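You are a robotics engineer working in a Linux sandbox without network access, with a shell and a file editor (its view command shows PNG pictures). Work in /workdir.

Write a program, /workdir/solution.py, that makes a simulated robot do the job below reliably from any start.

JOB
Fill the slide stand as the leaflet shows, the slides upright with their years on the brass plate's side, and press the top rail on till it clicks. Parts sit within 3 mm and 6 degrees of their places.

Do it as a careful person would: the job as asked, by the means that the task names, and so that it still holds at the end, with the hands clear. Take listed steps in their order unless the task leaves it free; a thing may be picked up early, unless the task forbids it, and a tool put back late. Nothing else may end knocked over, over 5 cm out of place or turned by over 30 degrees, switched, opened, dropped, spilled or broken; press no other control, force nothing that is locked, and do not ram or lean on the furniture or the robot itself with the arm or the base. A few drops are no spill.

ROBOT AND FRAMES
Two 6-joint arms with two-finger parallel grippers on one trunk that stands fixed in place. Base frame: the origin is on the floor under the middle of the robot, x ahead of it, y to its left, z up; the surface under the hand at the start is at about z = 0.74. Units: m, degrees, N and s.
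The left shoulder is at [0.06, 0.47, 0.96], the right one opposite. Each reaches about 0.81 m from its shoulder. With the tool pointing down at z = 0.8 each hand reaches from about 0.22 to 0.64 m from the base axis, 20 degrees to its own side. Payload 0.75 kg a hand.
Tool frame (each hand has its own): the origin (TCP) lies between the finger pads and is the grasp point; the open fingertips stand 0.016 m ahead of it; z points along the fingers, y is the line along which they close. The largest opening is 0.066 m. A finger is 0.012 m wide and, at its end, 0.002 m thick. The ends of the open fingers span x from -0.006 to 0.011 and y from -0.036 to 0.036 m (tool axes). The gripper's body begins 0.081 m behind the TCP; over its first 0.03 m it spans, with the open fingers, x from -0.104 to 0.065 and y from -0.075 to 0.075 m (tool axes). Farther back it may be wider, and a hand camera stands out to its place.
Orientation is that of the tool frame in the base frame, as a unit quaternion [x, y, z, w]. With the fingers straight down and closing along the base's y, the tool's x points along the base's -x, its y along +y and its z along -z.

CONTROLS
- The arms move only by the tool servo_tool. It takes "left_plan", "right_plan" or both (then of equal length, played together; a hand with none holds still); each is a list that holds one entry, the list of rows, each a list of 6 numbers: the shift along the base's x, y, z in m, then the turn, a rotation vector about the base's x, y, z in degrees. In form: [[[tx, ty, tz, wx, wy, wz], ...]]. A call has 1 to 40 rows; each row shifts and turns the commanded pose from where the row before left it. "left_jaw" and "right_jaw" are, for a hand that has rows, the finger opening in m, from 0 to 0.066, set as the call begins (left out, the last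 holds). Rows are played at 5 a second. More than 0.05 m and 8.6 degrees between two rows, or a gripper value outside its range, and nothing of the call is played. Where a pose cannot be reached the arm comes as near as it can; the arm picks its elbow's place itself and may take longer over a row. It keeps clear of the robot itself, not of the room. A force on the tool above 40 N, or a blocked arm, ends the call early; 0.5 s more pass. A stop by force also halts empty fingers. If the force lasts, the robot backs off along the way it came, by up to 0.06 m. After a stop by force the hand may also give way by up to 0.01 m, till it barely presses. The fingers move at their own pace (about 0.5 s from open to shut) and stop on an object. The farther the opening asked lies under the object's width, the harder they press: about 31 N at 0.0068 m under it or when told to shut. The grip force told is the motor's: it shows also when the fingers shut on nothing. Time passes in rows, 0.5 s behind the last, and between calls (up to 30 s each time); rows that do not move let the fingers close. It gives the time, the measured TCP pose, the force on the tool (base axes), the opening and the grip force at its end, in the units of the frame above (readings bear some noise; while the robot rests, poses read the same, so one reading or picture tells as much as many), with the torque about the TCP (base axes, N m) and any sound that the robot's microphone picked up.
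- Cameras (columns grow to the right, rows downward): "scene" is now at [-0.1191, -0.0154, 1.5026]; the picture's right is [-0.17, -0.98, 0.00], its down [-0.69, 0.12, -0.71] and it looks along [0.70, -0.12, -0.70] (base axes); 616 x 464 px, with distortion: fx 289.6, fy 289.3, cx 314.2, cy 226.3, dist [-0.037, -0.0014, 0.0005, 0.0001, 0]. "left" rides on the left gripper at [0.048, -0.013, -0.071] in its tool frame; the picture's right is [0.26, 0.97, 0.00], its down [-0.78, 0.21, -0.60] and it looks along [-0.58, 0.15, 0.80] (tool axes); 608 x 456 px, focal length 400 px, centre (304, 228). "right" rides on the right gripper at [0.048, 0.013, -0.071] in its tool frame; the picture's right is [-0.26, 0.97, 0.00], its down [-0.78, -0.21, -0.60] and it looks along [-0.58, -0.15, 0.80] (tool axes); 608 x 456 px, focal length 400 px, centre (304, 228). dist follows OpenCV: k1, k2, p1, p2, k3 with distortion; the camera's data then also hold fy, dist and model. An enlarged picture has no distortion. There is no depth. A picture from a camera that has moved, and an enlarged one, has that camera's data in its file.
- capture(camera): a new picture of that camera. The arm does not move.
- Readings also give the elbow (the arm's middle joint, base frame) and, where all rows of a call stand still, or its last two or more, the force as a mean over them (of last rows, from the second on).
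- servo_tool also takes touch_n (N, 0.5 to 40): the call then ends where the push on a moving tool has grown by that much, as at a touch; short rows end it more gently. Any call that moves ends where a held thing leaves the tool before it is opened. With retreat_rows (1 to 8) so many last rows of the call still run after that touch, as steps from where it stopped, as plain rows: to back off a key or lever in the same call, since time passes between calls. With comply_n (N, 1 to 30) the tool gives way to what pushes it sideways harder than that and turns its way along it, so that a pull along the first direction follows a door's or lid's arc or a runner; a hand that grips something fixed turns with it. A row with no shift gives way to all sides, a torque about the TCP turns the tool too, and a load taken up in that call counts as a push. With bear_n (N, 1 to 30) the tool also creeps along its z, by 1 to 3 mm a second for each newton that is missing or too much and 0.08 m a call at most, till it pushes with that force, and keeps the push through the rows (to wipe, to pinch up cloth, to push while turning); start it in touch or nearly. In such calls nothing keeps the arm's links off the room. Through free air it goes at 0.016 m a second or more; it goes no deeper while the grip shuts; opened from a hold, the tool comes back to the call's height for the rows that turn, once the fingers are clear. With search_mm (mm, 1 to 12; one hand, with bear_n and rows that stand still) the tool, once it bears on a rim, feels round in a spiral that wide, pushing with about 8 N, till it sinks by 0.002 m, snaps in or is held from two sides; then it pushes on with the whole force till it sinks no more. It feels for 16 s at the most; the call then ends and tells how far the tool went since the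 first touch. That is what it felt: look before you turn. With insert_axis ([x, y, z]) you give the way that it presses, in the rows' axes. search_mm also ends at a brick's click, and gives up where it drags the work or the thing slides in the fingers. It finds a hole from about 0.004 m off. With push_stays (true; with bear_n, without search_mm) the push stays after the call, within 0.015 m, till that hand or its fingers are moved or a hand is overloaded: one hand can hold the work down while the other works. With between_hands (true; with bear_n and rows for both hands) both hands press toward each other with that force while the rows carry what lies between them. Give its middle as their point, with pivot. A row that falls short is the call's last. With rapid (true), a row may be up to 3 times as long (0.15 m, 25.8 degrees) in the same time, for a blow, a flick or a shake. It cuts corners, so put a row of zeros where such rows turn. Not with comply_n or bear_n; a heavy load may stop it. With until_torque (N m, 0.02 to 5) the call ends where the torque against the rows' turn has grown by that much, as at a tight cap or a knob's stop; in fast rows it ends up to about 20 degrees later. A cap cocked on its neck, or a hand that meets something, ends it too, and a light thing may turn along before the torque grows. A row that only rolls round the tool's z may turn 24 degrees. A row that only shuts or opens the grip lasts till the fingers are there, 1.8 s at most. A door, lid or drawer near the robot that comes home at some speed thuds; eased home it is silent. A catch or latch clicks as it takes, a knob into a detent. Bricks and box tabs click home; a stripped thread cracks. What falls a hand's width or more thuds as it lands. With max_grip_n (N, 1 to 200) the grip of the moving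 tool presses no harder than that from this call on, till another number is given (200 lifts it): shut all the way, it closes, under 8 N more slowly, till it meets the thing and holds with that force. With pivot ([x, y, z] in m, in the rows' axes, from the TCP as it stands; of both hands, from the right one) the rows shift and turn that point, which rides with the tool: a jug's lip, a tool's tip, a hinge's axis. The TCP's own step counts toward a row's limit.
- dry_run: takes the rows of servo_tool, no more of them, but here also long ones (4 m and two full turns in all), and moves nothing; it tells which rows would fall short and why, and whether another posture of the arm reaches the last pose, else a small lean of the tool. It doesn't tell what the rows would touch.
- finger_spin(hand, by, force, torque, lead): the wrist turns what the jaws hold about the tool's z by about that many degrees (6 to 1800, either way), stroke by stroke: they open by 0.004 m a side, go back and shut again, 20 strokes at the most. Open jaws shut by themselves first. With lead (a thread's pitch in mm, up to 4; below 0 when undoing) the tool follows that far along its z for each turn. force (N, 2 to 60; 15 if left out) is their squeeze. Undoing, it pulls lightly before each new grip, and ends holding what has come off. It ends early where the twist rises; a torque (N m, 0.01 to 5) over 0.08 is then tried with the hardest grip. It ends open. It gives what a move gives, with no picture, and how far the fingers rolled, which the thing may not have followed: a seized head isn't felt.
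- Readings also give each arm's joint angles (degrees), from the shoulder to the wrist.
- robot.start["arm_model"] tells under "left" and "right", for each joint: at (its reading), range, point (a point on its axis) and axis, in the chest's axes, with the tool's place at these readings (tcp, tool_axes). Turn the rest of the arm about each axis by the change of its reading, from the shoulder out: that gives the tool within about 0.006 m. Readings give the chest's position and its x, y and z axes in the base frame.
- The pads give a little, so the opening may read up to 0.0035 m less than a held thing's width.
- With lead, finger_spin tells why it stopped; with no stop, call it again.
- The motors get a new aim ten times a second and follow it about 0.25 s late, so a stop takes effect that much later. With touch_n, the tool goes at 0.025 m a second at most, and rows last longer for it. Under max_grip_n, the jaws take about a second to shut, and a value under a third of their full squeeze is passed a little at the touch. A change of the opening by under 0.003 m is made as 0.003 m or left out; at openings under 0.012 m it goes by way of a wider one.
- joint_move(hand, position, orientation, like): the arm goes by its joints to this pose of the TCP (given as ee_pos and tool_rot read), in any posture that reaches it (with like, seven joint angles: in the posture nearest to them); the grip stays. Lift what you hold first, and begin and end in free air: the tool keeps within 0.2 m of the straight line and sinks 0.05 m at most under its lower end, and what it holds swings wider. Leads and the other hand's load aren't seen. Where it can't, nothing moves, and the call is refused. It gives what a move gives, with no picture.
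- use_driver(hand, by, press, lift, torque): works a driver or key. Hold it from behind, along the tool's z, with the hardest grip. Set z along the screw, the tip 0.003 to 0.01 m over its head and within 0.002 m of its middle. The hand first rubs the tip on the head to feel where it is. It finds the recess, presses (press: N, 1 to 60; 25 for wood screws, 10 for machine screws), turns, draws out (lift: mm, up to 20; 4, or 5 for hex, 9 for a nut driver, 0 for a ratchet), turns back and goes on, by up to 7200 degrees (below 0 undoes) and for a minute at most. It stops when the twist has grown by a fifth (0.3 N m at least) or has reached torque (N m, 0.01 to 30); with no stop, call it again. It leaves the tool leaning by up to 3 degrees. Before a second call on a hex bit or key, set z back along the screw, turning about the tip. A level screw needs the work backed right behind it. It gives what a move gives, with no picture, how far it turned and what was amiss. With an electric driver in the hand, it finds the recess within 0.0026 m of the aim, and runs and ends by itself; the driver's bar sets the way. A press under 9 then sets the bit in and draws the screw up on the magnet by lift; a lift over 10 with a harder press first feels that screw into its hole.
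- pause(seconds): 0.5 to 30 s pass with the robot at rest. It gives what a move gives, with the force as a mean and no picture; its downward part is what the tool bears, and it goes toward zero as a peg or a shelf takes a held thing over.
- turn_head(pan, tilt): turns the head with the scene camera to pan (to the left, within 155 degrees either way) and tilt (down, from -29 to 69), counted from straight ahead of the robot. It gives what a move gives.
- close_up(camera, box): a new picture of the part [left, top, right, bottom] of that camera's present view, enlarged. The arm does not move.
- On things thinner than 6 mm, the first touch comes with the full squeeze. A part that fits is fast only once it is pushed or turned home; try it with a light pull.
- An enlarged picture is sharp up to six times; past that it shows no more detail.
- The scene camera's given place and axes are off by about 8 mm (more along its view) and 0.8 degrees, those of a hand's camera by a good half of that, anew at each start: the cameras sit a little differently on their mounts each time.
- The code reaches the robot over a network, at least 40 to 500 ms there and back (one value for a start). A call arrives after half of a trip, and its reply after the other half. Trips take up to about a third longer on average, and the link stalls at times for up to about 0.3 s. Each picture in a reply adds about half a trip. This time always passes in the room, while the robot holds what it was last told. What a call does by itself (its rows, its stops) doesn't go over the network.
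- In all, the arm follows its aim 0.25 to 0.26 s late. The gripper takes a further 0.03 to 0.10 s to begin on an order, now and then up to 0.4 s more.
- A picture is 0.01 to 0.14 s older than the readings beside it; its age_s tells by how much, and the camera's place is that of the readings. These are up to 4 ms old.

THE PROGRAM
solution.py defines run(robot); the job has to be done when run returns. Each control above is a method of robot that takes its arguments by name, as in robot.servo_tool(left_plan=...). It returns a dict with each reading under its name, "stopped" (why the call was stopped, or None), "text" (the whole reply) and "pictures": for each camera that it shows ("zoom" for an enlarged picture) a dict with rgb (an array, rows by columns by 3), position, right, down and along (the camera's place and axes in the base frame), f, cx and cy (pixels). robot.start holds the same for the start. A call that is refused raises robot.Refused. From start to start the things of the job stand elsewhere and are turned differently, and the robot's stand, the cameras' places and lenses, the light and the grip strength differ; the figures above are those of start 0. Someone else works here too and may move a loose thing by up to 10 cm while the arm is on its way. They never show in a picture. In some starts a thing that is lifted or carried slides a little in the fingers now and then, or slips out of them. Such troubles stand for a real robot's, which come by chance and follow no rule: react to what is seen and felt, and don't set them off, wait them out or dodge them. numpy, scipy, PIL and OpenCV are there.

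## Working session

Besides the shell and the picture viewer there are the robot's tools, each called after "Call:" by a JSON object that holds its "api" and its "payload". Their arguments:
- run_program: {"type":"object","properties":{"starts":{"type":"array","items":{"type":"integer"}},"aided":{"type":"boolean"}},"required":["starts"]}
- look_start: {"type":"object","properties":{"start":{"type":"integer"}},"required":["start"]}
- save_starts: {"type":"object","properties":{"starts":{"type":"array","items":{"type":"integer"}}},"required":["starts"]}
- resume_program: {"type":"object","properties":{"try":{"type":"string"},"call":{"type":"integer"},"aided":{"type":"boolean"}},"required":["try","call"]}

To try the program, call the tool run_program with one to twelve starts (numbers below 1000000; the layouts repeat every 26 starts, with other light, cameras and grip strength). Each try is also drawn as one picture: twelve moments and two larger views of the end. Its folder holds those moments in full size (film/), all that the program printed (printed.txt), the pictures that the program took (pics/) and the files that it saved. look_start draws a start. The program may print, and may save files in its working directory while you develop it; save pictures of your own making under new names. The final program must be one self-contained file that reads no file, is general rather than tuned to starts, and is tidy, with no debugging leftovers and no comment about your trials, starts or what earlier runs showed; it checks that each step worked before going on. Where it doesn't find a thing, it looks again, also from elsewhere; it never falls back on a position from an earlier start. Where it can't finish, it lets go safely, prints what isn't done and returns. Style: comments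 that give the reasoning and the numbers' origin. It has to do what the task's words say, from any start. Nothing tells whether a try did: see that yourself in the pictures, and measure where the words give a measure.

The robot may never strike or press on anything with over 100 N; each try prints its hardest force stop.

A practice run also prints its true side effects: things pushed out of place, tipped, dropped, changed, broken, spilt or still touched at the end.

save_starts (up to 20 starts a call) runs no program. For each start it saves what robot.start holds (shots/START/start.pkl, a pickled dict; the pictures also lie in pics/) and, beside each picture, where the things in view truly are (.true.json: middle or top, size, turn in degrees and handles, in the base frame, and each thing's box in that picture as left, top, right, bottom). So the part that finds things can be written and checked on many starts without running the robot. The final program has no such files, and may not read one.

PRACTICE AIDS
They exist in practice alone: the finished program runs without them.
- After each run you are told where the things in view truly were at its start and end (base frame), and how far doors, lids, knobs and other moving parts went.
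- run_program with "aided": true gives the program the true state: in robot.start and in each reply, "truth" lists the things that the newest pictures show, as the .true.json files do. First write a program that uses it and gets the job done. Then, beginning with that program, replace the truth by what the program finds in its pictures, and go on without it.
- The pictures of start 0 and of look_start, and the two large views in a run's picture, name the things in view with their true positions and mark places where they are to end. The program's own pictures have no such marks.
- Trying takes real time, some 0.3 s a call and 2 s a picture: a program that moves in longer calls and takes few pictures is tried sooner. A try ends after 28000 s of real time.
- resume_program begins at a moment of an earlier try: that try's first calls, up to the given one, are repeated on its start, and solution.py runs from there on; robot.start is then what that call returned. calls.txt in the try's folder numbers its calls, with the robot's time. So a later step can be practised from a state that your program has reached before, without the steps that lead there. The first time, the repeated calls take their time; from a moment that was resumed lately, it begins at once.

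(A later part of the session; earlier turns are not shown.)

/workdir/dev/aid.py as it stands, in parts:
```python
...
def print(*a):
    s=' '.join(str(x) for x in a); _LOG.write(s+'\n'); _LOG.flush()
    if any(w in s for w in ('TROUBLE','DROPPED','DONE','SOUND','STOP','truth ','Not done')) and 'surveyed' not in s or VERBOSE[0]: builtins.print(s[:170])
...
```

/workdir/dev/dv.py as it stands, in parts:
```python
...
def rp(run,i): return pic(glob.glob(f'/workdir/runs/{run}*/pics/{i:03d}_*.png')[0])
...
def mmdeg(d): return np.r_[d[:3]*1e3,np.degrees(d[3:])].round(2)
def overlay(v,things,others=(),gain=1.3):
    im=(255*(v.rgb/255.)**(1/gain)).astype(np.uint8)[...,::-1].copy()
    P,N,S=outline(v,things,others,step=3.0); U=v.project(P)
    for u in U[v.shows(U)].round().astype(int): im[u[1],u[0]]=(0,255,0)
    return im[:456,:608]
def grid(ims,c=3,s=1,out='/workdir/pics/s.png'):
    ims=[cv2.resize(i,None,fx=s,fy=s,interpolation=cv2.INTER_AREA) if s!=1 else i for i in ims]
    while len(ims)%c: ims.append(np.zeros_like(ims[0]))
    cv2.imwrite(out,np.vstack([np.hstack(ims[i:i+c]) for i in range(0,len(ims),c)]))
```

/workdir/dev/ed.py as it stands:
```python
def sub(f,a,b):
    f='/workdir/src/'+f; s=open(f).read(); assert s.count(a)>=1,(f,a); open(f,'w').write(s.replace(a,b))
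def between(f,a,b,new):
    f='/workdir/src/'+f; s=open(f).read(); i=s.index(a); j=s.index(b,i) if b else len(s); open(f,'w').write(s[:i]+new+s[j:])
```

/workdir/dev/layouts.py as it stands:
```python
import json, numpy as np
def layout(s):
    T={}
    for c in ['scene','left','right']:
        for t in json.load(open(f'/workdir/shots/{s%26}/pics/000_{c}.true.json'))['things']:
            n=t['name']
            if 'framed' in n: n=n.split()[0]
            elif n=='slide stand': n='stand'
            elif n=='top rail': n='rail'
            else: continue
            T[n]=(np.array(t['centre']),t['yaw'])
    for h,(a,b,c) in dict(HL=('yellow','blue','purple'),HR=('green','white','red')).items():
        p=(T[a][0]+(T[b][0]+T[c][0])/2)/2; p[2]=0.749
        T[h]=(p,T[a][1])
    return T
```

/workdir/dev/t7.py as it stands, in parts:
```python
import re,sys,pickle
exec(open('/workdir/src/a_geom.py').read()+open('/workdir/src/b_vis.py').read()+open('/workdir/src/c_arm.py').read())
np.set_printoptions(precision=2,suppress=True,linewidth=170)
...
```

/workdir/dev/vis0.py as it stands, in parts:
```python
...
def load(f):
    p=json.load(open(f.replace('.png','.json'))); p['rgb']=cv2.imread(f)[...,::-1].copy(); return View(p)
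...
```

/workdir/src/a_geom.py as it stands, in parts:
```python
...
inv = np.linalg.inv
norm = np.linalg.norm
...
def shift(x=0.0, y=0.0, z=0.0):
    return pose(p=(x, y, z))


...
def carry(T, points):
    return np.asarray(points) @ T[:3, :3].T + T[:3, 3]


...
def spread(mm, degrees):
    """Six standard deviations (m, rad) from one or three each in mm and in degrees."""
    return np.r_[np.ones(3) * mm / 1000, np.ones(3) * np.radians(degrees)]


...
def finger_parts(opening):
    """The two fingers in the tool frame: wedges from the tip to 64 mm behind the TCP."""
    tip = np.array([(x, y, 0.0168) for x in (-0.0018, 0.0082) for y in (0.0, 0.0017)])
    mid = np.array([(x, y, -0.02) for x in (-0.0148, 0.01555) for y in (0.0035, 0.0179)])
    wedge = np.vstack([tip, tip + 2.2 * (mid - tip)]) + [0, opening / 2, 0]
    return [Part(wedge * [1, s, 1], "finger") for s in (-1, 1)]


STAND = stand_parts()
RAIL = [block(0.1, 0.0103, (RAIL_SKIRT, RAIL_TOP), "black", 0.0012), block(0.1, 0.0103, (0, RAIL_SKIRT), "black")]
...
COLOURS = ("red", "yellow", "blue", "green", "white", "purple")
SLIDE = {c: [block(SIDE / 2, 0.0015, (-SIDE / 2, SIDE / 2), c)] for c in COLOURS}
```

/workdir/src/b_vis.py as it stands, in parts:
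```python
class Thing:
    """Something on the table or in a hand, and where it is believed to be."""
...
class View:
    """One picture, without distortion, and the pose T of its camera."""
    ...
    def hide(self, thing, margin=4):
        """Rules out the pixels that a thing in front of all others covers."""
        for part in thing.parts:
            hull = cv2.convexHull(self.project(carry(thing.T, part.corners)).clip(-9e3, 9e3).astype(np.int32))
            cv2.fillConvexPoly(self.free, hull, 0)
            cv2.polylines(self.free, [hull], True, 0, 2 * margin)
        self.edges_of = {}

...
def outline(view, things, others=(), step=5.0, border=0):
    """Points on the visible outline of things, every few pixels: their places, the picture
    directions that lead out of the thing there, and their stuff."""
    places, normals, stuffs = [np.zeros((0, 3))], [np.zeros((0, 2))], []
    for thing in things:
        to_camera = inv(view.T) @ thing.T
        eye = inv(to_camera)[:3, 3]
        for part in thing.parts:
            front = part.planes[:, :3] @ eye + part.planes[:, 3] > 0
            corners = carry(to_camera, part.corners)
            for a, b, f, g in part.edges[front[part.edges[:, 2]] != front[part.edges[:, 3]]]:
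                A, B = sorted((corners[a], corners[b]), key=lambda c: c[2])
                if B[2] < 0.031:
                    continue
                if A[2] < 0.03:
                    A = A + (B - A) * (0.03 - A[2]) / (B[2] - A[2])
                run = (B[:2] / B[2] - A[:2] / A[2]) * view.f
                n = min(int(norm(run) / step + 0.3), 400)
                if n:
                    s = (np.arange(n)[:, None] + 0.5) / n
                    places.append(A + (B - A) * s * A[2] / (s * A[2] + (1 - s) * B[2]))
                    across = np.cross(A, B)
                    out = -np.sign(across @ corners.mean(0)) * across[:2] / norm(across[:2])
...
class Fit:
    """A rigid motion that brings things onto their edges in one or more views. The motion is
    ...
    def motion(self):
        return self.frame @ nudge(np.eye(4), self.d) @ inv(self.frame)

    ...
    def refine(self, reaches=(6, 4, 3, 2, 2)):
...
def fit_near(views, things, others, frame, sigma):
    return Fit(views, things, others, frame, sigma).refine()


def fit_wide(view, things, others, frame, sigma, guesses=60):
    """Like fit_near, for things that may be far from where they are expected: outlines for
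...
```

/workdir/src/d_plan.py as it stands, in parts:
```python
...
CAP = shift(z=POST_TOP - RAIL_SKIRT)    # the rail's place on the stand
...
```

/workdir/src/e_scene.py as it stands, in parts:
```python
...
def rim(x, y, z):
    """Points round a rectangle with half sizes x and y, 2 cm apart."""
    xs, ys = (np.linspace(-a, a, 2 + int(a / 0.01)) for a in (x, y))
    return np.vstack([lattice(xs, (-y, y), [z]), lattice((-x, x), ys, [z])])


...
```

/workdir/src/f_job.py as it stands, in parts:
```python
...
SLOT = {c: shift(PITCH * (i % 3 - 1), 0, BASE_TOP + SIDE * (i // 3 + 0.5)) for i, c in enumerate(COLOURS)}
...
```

View /workdir/pics/s.png

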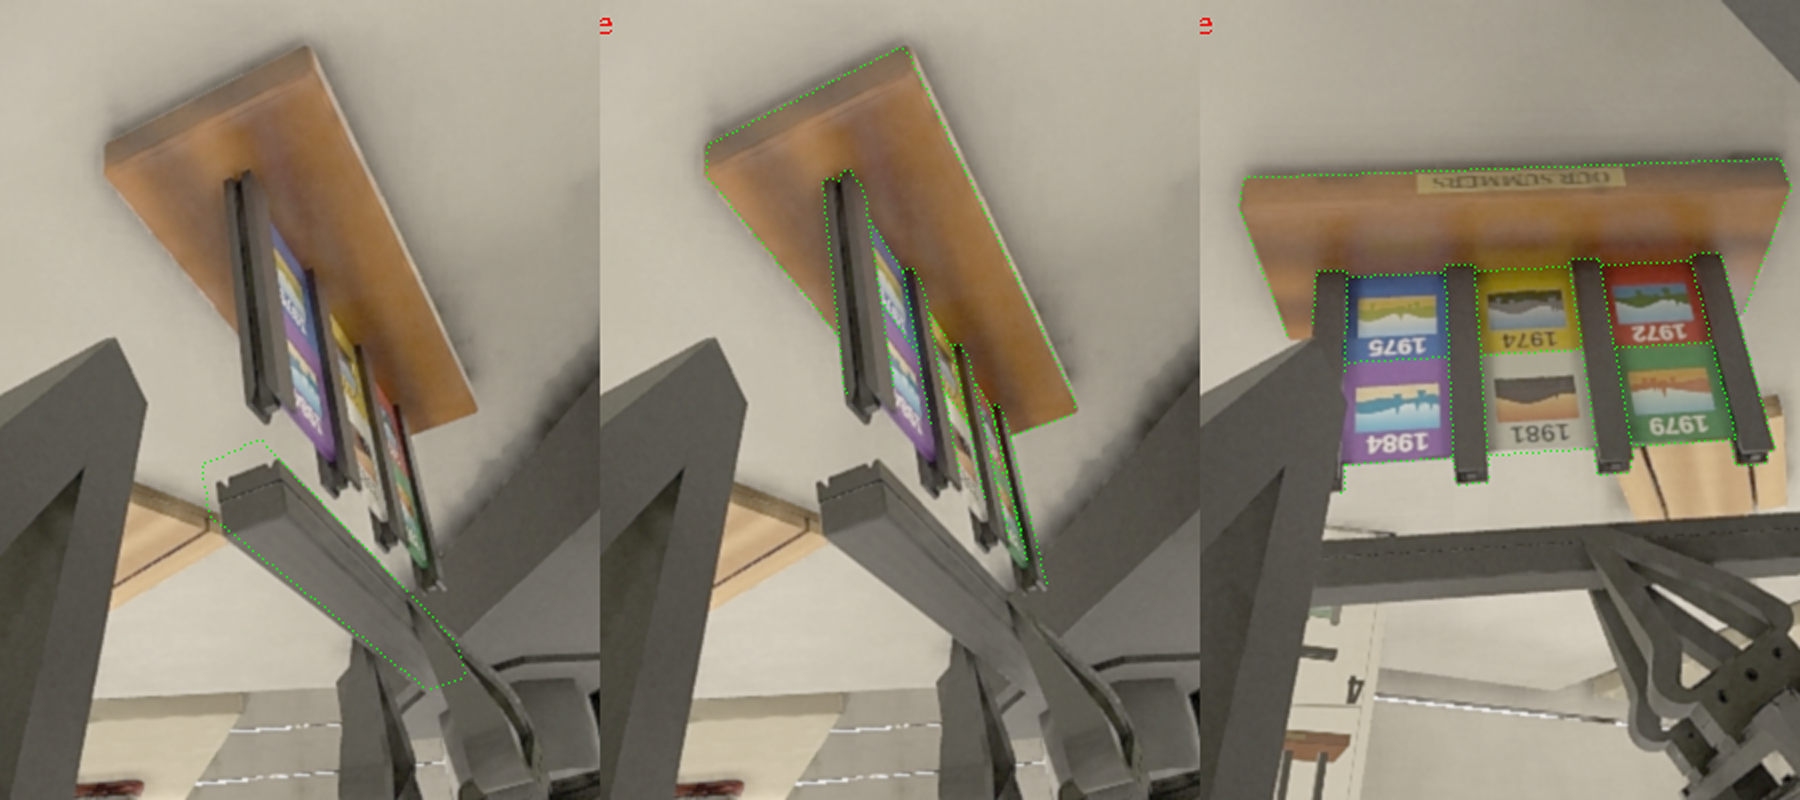

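```bash
cd /workdir; ls runs/018_start106/*.pkl; ls runs/018_start106/pics | tail -n +2 | grep png | tr '\n' ' ' | cut -c1-3000; cat dev/dv.py; python3 - <<'E'
import cv2,numpy as np
ims=[cv2.imread(f'runs/018_start106/ov_{n}.png')[150:330,180:500] for n in (109,112,125)]
im=np.vstack(ims); im=(255*(im/255.)**0.7).astype(np.uint8)
cv2.imwrite('pics/s.png',cv2.resize(im,None,fx=2.5,fy=2.5,interpolation=cv2.INTER_CUBIC))
E
```

```text
runs/018_start106/state_102.pkl
runs/018_start106/state_122.pkl
runs/018_start106/state_149.pkl
runs/018_start106/state_184.pkl
runs/018_start106/state_202.pkl
runs/018_start106/state_77.pkl
000_left.png 000_right.png 000_scene.png 004_left.png 005_right.png 007_scene.png 008_zoom.png 009_zoom.png 010_zoom.png 011_zoom.png 012_zoom.png 015_left.png 018_left.png 027_left.png 030_left.png 033_left.png 042_left.png 045_left.png 047_left.png 057_left.png 061_right.png 064_right.png 070_right.png 075_right.png 079_right.png 083_right.png 087_right.png 089_right.png 094_right.png 098_left.png 100_left.png 109_left.png 113_left.png 117_left.png 119_left.png 124_left.png 126_left.png 130_left.png 137_left.png 140_left.png 142_left.png 147_left.png 151_right.png 153_right.png 159_right.png 163_right.png 168_right.png 171_right.png 173_right.png 178_right.png 180_right.png 183_right.png 189_right.png 193_right.png 195_right.png 200_right.png 203_right.png 207_right.png 209_right.png 211_right.png 216_right.png 219_left.png 221_left.png 227_left.png 229_left.png 231_left.png 236_left.png 238_left.png 241_left.png 249_left.png 252_left.png 254_left.png 262_right.png 264_right.png 267_right.png 269_right.png 272_right.png 274_right.png 278_right.png 280_right.png 283_right.png 286_right.png 289_right.png 291_right.png 294_right.png 296_right.png 301_zoom.png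 302_zoom.png 303_zoom.png 304_zoom.png 309_right.png 311_right.png 315_right.png 317_right.png 320_right.png 323_right.png 325_right.png 327_right.png 331_right.png 333_right.png 336_right.png 339_right.png 342_right.png 344_right.png 348_zoom.png 349_zoom.png 351_zoom.png 352_zoom.png 355_right.png 357_right.png 360_zoom.png 361_zoom.png 362_zoom.png 363_zoom.png 367_right.png 
import json,glob,pickle,time,sys
for _f in sorted(glob.glob('/workdir/src/[a-y]_*.py')): exec(compile(open(_f).read(),_f,'exec'))
from layouts import layout
np.set_printoptions(precision=4,suppress=True,linewidth=170)
def pic(f):
    p=json.load(open(f.replace('.png','.json'))); p['rgb']=cv2.imread(f)[...,::-1].copy(); return p
def rp(run,i): return pic(glob.glob(f'/workdir/runs/{run}*/pics/{i:03d}_*.png')[0])
def start(s): return pickle.load(open(f'/workdir/shots/{s}/start.pkl','rb'))
def mmdeg(d): return np.r_[d[:3]*1e3,np.degrees(d[3:])].round(2)
def overlay(v,things,others=(),gain=1.3):
    im=(255*(v.rgb/255.)**(1/gain)).astype(np.uint8)[...,::-1].copy()
    P,N,S=outline(v,things,others,step=3.0); U=v.project(P)
    for u in U[v.shows(U)].round().astype(int): im[u[1],u[0]]=(0,255,0)
    return im[:456,:608]
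def grid(ims,c=3,s=1,out='/workdir/pics/s.png'):
    ims=[cv2.resize(i,None,fx=s,fy=s,interpolation=cv2.INTER_AREA) if s!=1 else i for i in ims]
    while len(ims)%c: ims.append(np.zeros_like(ims[0]))
    cv2.imwrite(out,np.vstack([np.hstack(ims[i:i+c]) for i in range(0,len(ims),c)]))
```

View /workdir/pics/s.png

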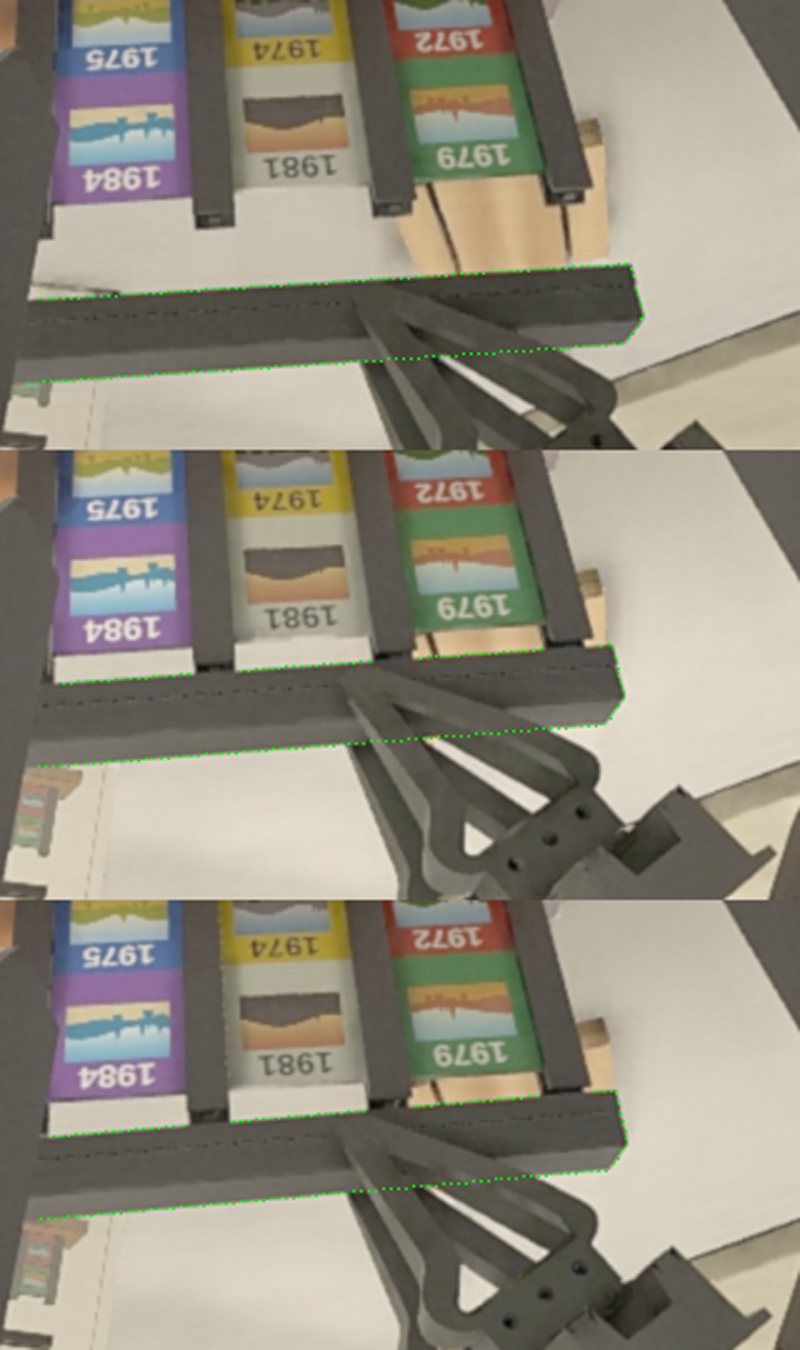

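```bash
cd /workdir/dev; cat > t8.py <<'E'
from dv import *
def trace(*a): pass
st=pickle.load(open('/workdir/runs/018_start106/state_202.pkl','rb'))
A=[a for a in st['arms'] if a['side']=='right'][0]
S=Thing('stand',STAND,st['stand']); group=[S]+[Thing(c,SLIDE[c],S.T@SLOT[c]) for c in COLOURS]
ims=[]
for ids,z in (((262,264),0.035),((269,267),0.012),((283,286),0.012)):
    views=[]
    for i in ids:
        p=rp('018_start106',i); v=View(p,A['cast'])
        fing=Thing('f',finger_parts(0.066),v.T@inv(A['mount'])); v.hide(fing)
        f=fit_wide(v,group,[],v.T@shift(z=0.07),spread(12,5)); v.T=inv(f.motion)@v.T; views.append(v); print(i,f.share)
    rail=Thing('rail',RAIL,shift(z=z)@S.T@CAP); sigma=spread([9,6,6],3)
    for k in (0,1):
        t=time.time(); w=fit_wide(views[k],[rail],group,rail.T,sigma); print('wide',k,round(w.share,2),w.points,mmdeg(w.d),time.time()-t)
        for reach in ((10,6,4,3,2,2),(20,14,10,6,4,3,2,2)):
            f=Fit(views,[rail],group,rail.T,sigma,w.d).refine(reach); print('   joint',round(f.share,2),f.points,round(f.score,1),mmdeg(f.d))
    rng=np.random.default_rng(0); best=max((Fit(views,[rail],group,rail.T,sigma,f.d+rng.normal(size=6)*spread(4,2)).refine((14,10,6,4,3,2,2)) for _ in range(30)),key=lambda f:f.score)
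    print('   best',round(best.share,2),best.points,round(best.score,1),mmdeg(best.d))
    ims+=[overlay(v,[Thing('r',RAIL,best.motion@rail.T)],group) for v in views]
grid(ims,2,1)
E
python3 t8.py
```

```text
262 0.7964601769911505
264 0.8629737609329446
wide 0 0.74 70 [ 1.45  4.94  5.67  0.47 -0.44  0.06] 0.23426580429077148
   joint 0.63 175 32.5 [-9.68  9.81 -2.82  2.44  1.23  0.91]
   joint 0.63 177 31.3 [-13.34   9.79  -2.77   2.29   1.2    0.88]
wide 1 0.85 101 [ 0.62  1.71  0.2  -0.86  0.88  0.15] 0.3068416118621826
   joint 0.66 173 38.9 [-2.32  9.83 -2.92  2.35  1.32  1.1 ]
   joint 0.62 177 30.3 [-13.34   9.79  -2.77   2.29   1.2    0.88]
   best 0.66 173 38.9 [-2.32  9.83 -2.93  2.35  1.32  1.09]
269 0.7348703170028819
267 0.8309037900874635
wide 0 0.73 55 [ 2.08 -4.01  6.95 -0.91 -0.75 -0.04] 0.20844006538391113
   joint 0.63 136 31.0 [-0.46  1.63 -0.28  0.53 -0.86 -1.42]
   joint 0.64 135 31.3 [-0.59  1.46 -0.21  0.38 -0.96 -1.62]
wide 1 0.84 83 [ 0.97 -0.09  0.55  0.03 -0.27 -0.27] 0.27024412155151367
   joint 0.64 135 32.3 [-0.61  1.5  -0.23  0.4  -0.95 -1.6 ]
   joint 0.64 135 31.3 [-0.59  1.46 -0.21  0.37 -0.96 -1.62]
   best 0.67 135 35.6 [-0.27  1.92 -0.41  0.74 -0.56 -0.82]
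283 0.749271137026239
286 0.8483965014577259
wide 0 0.7 56 [ 2.13 -3.41  7.91 -1.17 -1.26  0.54] 0.21319341659545898
   joint 0.62 141 29.4 [-0.39 -0.53  1.55 -2.34 -0.87  0.6 ]
   joint 0.62 141 29.4 [-0.39 -0.53  1.55 -2.33 -0.87  0.6 ]
wide 1 0.85 84 [-1.33  1.86  0.41 -1.28 -0.86  0.63] 0.3237941265106201
   joint 0.62 141 29.4 [-0.39 -0.53  1.55 -2.34 -0.87  0.61]
   joint 0.62 141 29.4 [-0.39 -0.53  1.55 -2.33 -0.87  0.6 ]
   best 0.67 138 35.3 [-2.84  2.25  0.16 -1.24 -1.82 -1.3 ]
```

View /workdir/pics/s.png

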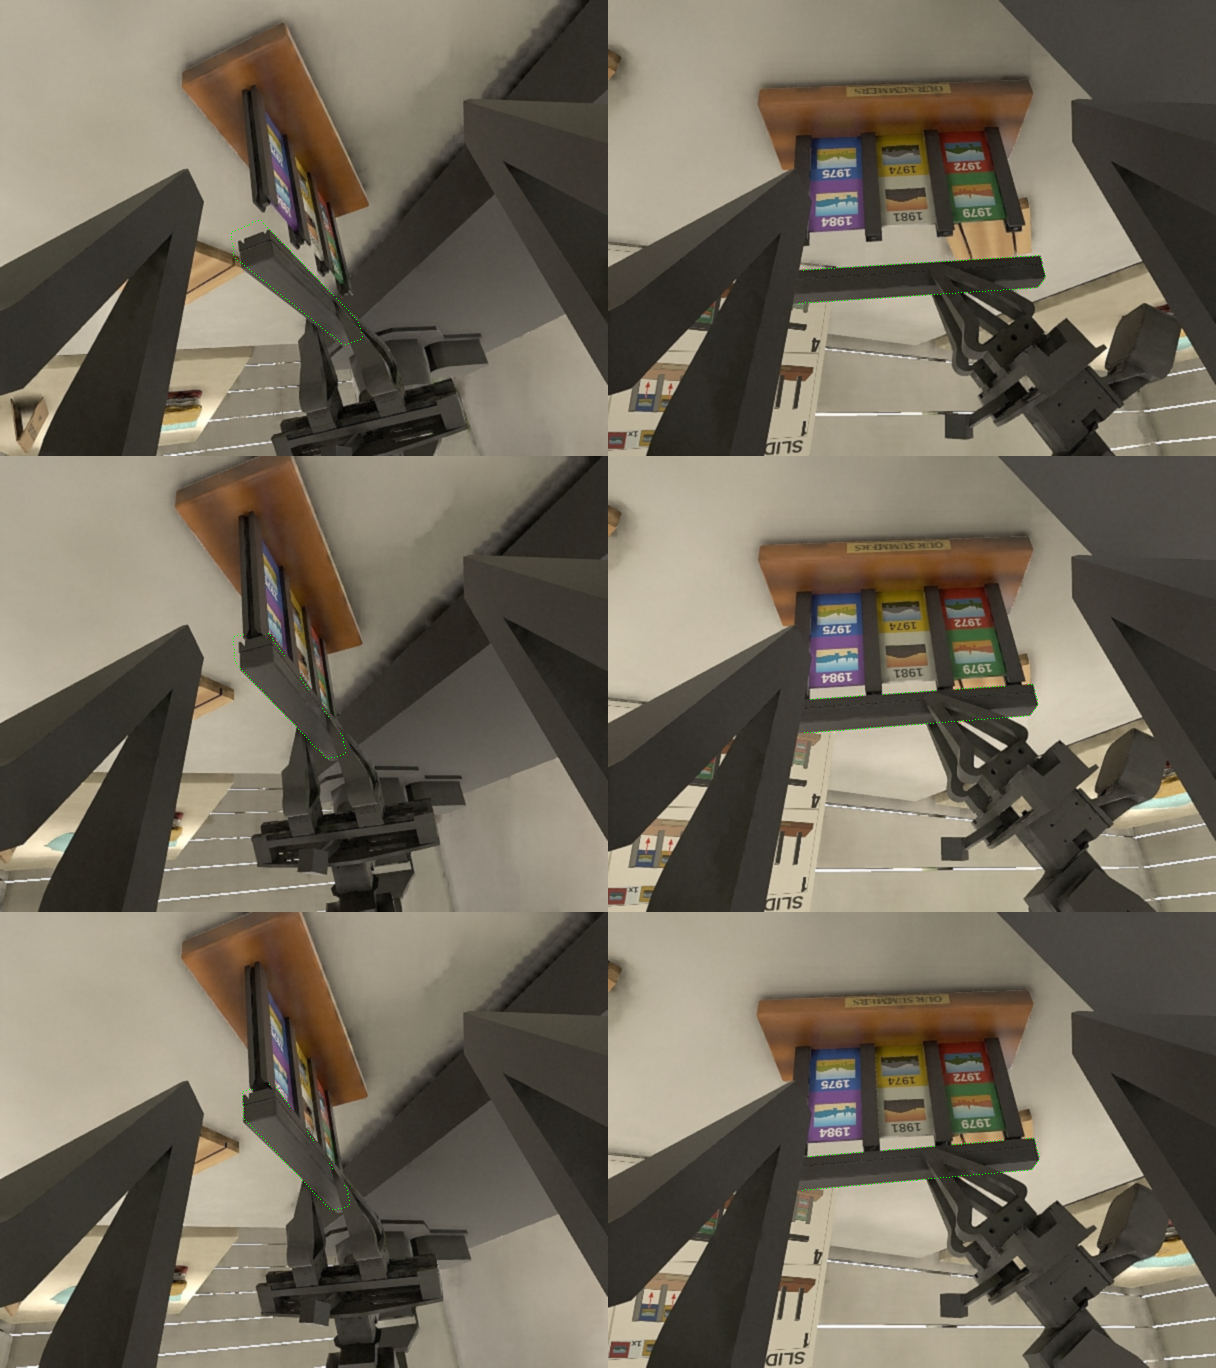

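```bash
cd /workdir/dev; cat > t8.py <<'E'
from dv import *
def trace(*a): pass
st=pickle.load(open('/workdir/runs/018_start106/state_202.pkl','rb'))
A=[a for a in st['arms'] if a['side']=='right'][0]
S=Thing('stand',STAND,st['stand']); group=[S]+[Thing(c,SLIDE[c],S.T@SLOT[c]) for c in COLOURS]
ims=[]
for i in (262,264):
    p=rp('018_start106',i); print(p['f'],p['cx'],p['cy'],p.get('dist'))
    for k in (0.94,0.97,1,1.03,1.06):
        v=View({**p,'f':p['f']*k},A['cast'])
        fing=Thing('f',finger_parts(0.066),v.T@inv(A['mount'])); v.hide(fing)
        f=fit_wide(v,group,[],v.T@shift(z=0.07),spread(12,5)); v.T=inv(f.motion)@v.T
        g=fit_near([v],group,[],S.T@CAP,spread(10,5))
        print(i,k,round(f.share,2),f.points,(inv(S.T)@v.T)[:3,3],mmdeg(np.sqrt(np.diag(inv(g.information)))))
        if k==1: ims.append(cv2.resize(overlay(v,group,[],1.6)[0:320,140:440],None,fx=3,fy=3,interpolation=cv2.INTER_NEAREST)); ims[-1]=ims[-1]
cv2.imwrite('/workdir/pics/s.png',np.hstack(ims))
E
python3 t8.py
```

```text
400.4 304.0 228.0 None
262 0.94 0.8 343 [ 0.2669 -0.0764  0.2795] [0.43 0.19 0.55 0.12 0.19 0.08]
262 0.97 0.8 339 [ 0.272  -0.0777  0.2942] [0.46 0.2  0.65 0.12 0.22 0.08]
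262 1 0.8 339 [ 0.279  -0.0795  0.3006] [0.47 0.2  0.61 0.13 0.22 0.08]
262 1.03 0.76 341 [ 0.2865 -0.0815  0.3062] [0.45 0.2  0.61 0.13 0.22 0.08]
262 1.06 0.75 343 [ 0.2941 -0.0835  0.3116] [0.44 0.19 0.63 0.14 0.21 0.08]
400.4 304.0 228.0 None
264 0.94 0.85 336 [ 0.0229 -0.2702  0.278 ] [0.15 0.53 0.29 0.27 0.1  0.17]
264 0.97 0.86 339 [ 0.0245 -0.2782  0.2843] [0.15 0.49 0.27 0.25 0.1  0.16]
264 1 0.86 343 [ 0.0254 -0.2866  0.2905] [0.16 0.5  0.27 0.25 0.1  0.16]
264 1.03 0.88 345 [ 0.0267 -0.2945  0.2972] [0.16 0.54 0.3  0.26 0.11 0.18]
264 1.06 0.87 351 [ 0.0281 -0.3026  0.3037] [0.17 0.55 0.32 0.26 0.12 0.18]
```

View /workdir/pics/s.png

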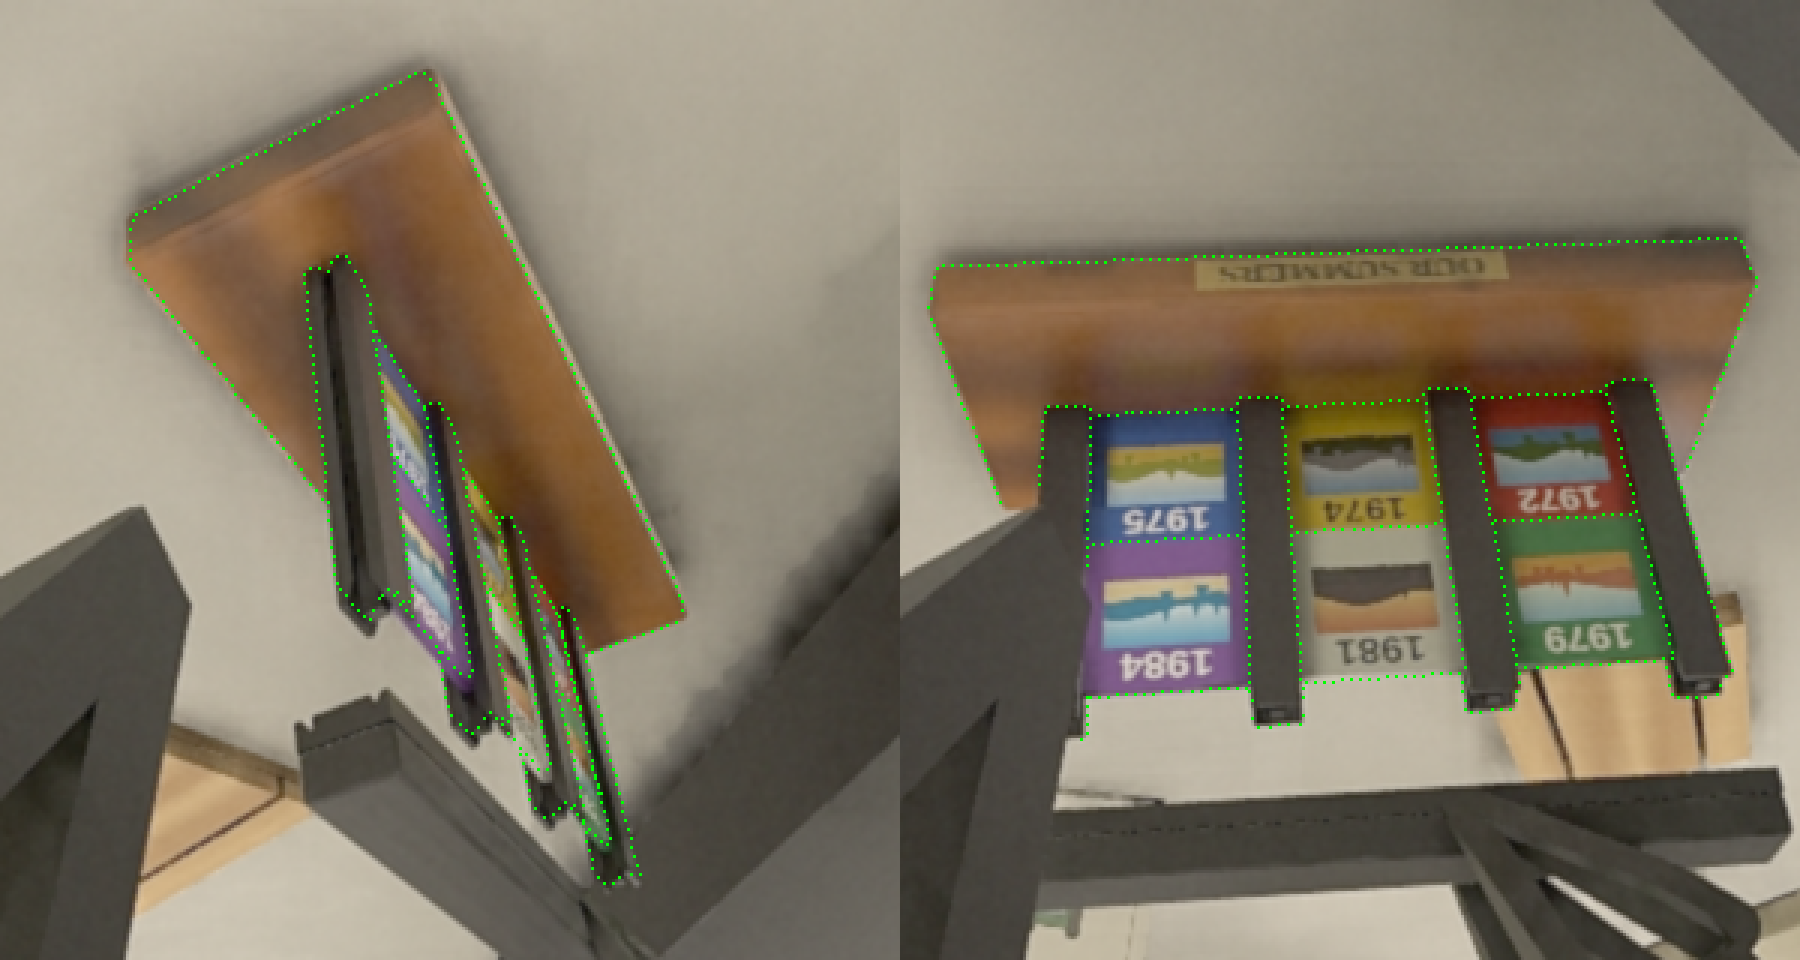

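```bash
cd /workdir/dev; cat > p.py <<'E'
from ed import *
sub('b_vis.py','''            front = part.planes[:, :3] @ eye + part.planes[:, 3] > 0
            corners = carry(to_camera, part.corners)
            for a, b, f, g in part.edges[front[part.edges[:, 2]] != front[part.edges[:, 3]]]:
                A, B = sorted((corners[a], corners[b]), key=lambda c: c[2])
                if B[2] < 0.031:
                    continue
''','''            facing = part.planes[:, :3] @ eye + part.planes[:, 3]
            front, corners = facing > 0, carry(to_camera, part.corners)
            # Seen at a glancing angle, a varnished side mirrors the table and has no clear rim.
            glancing = front & (facing < 0.2 * norm(eye)) & (part.planes[:, 2] ** 2 < 0.01) & (part.stuff == "wood")
            for a, b, f, g in part.edges[front[part.edges[:, 2]] != front[part.edges[:, 3]]]:
                A, B = sorted((corners[a], corners[b]), key=lambda c: c[2])
                if B[2] < 0.031 or glancing[f] or glancing[g]:
                    continue
''')
E
python3 p.py; sed -i 's/for k in (0.94,0.97,1,1.03,1.06)/for k in (1,)/' t8.py; python3 t8.py
```

```text
400.4 304.0 228.0 None
262 1 0.84 304 [ 0.2818 -0.0809  0.2886] [0.42 0.18 0.52 0.12 0.16 0.07]
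400.4 304.0 228.0 None
264 1 0.86 340 [ 0.0254 -0.2866  0.2905] [0.16 0.5  0.28 0.26 0.1  0.16]
```

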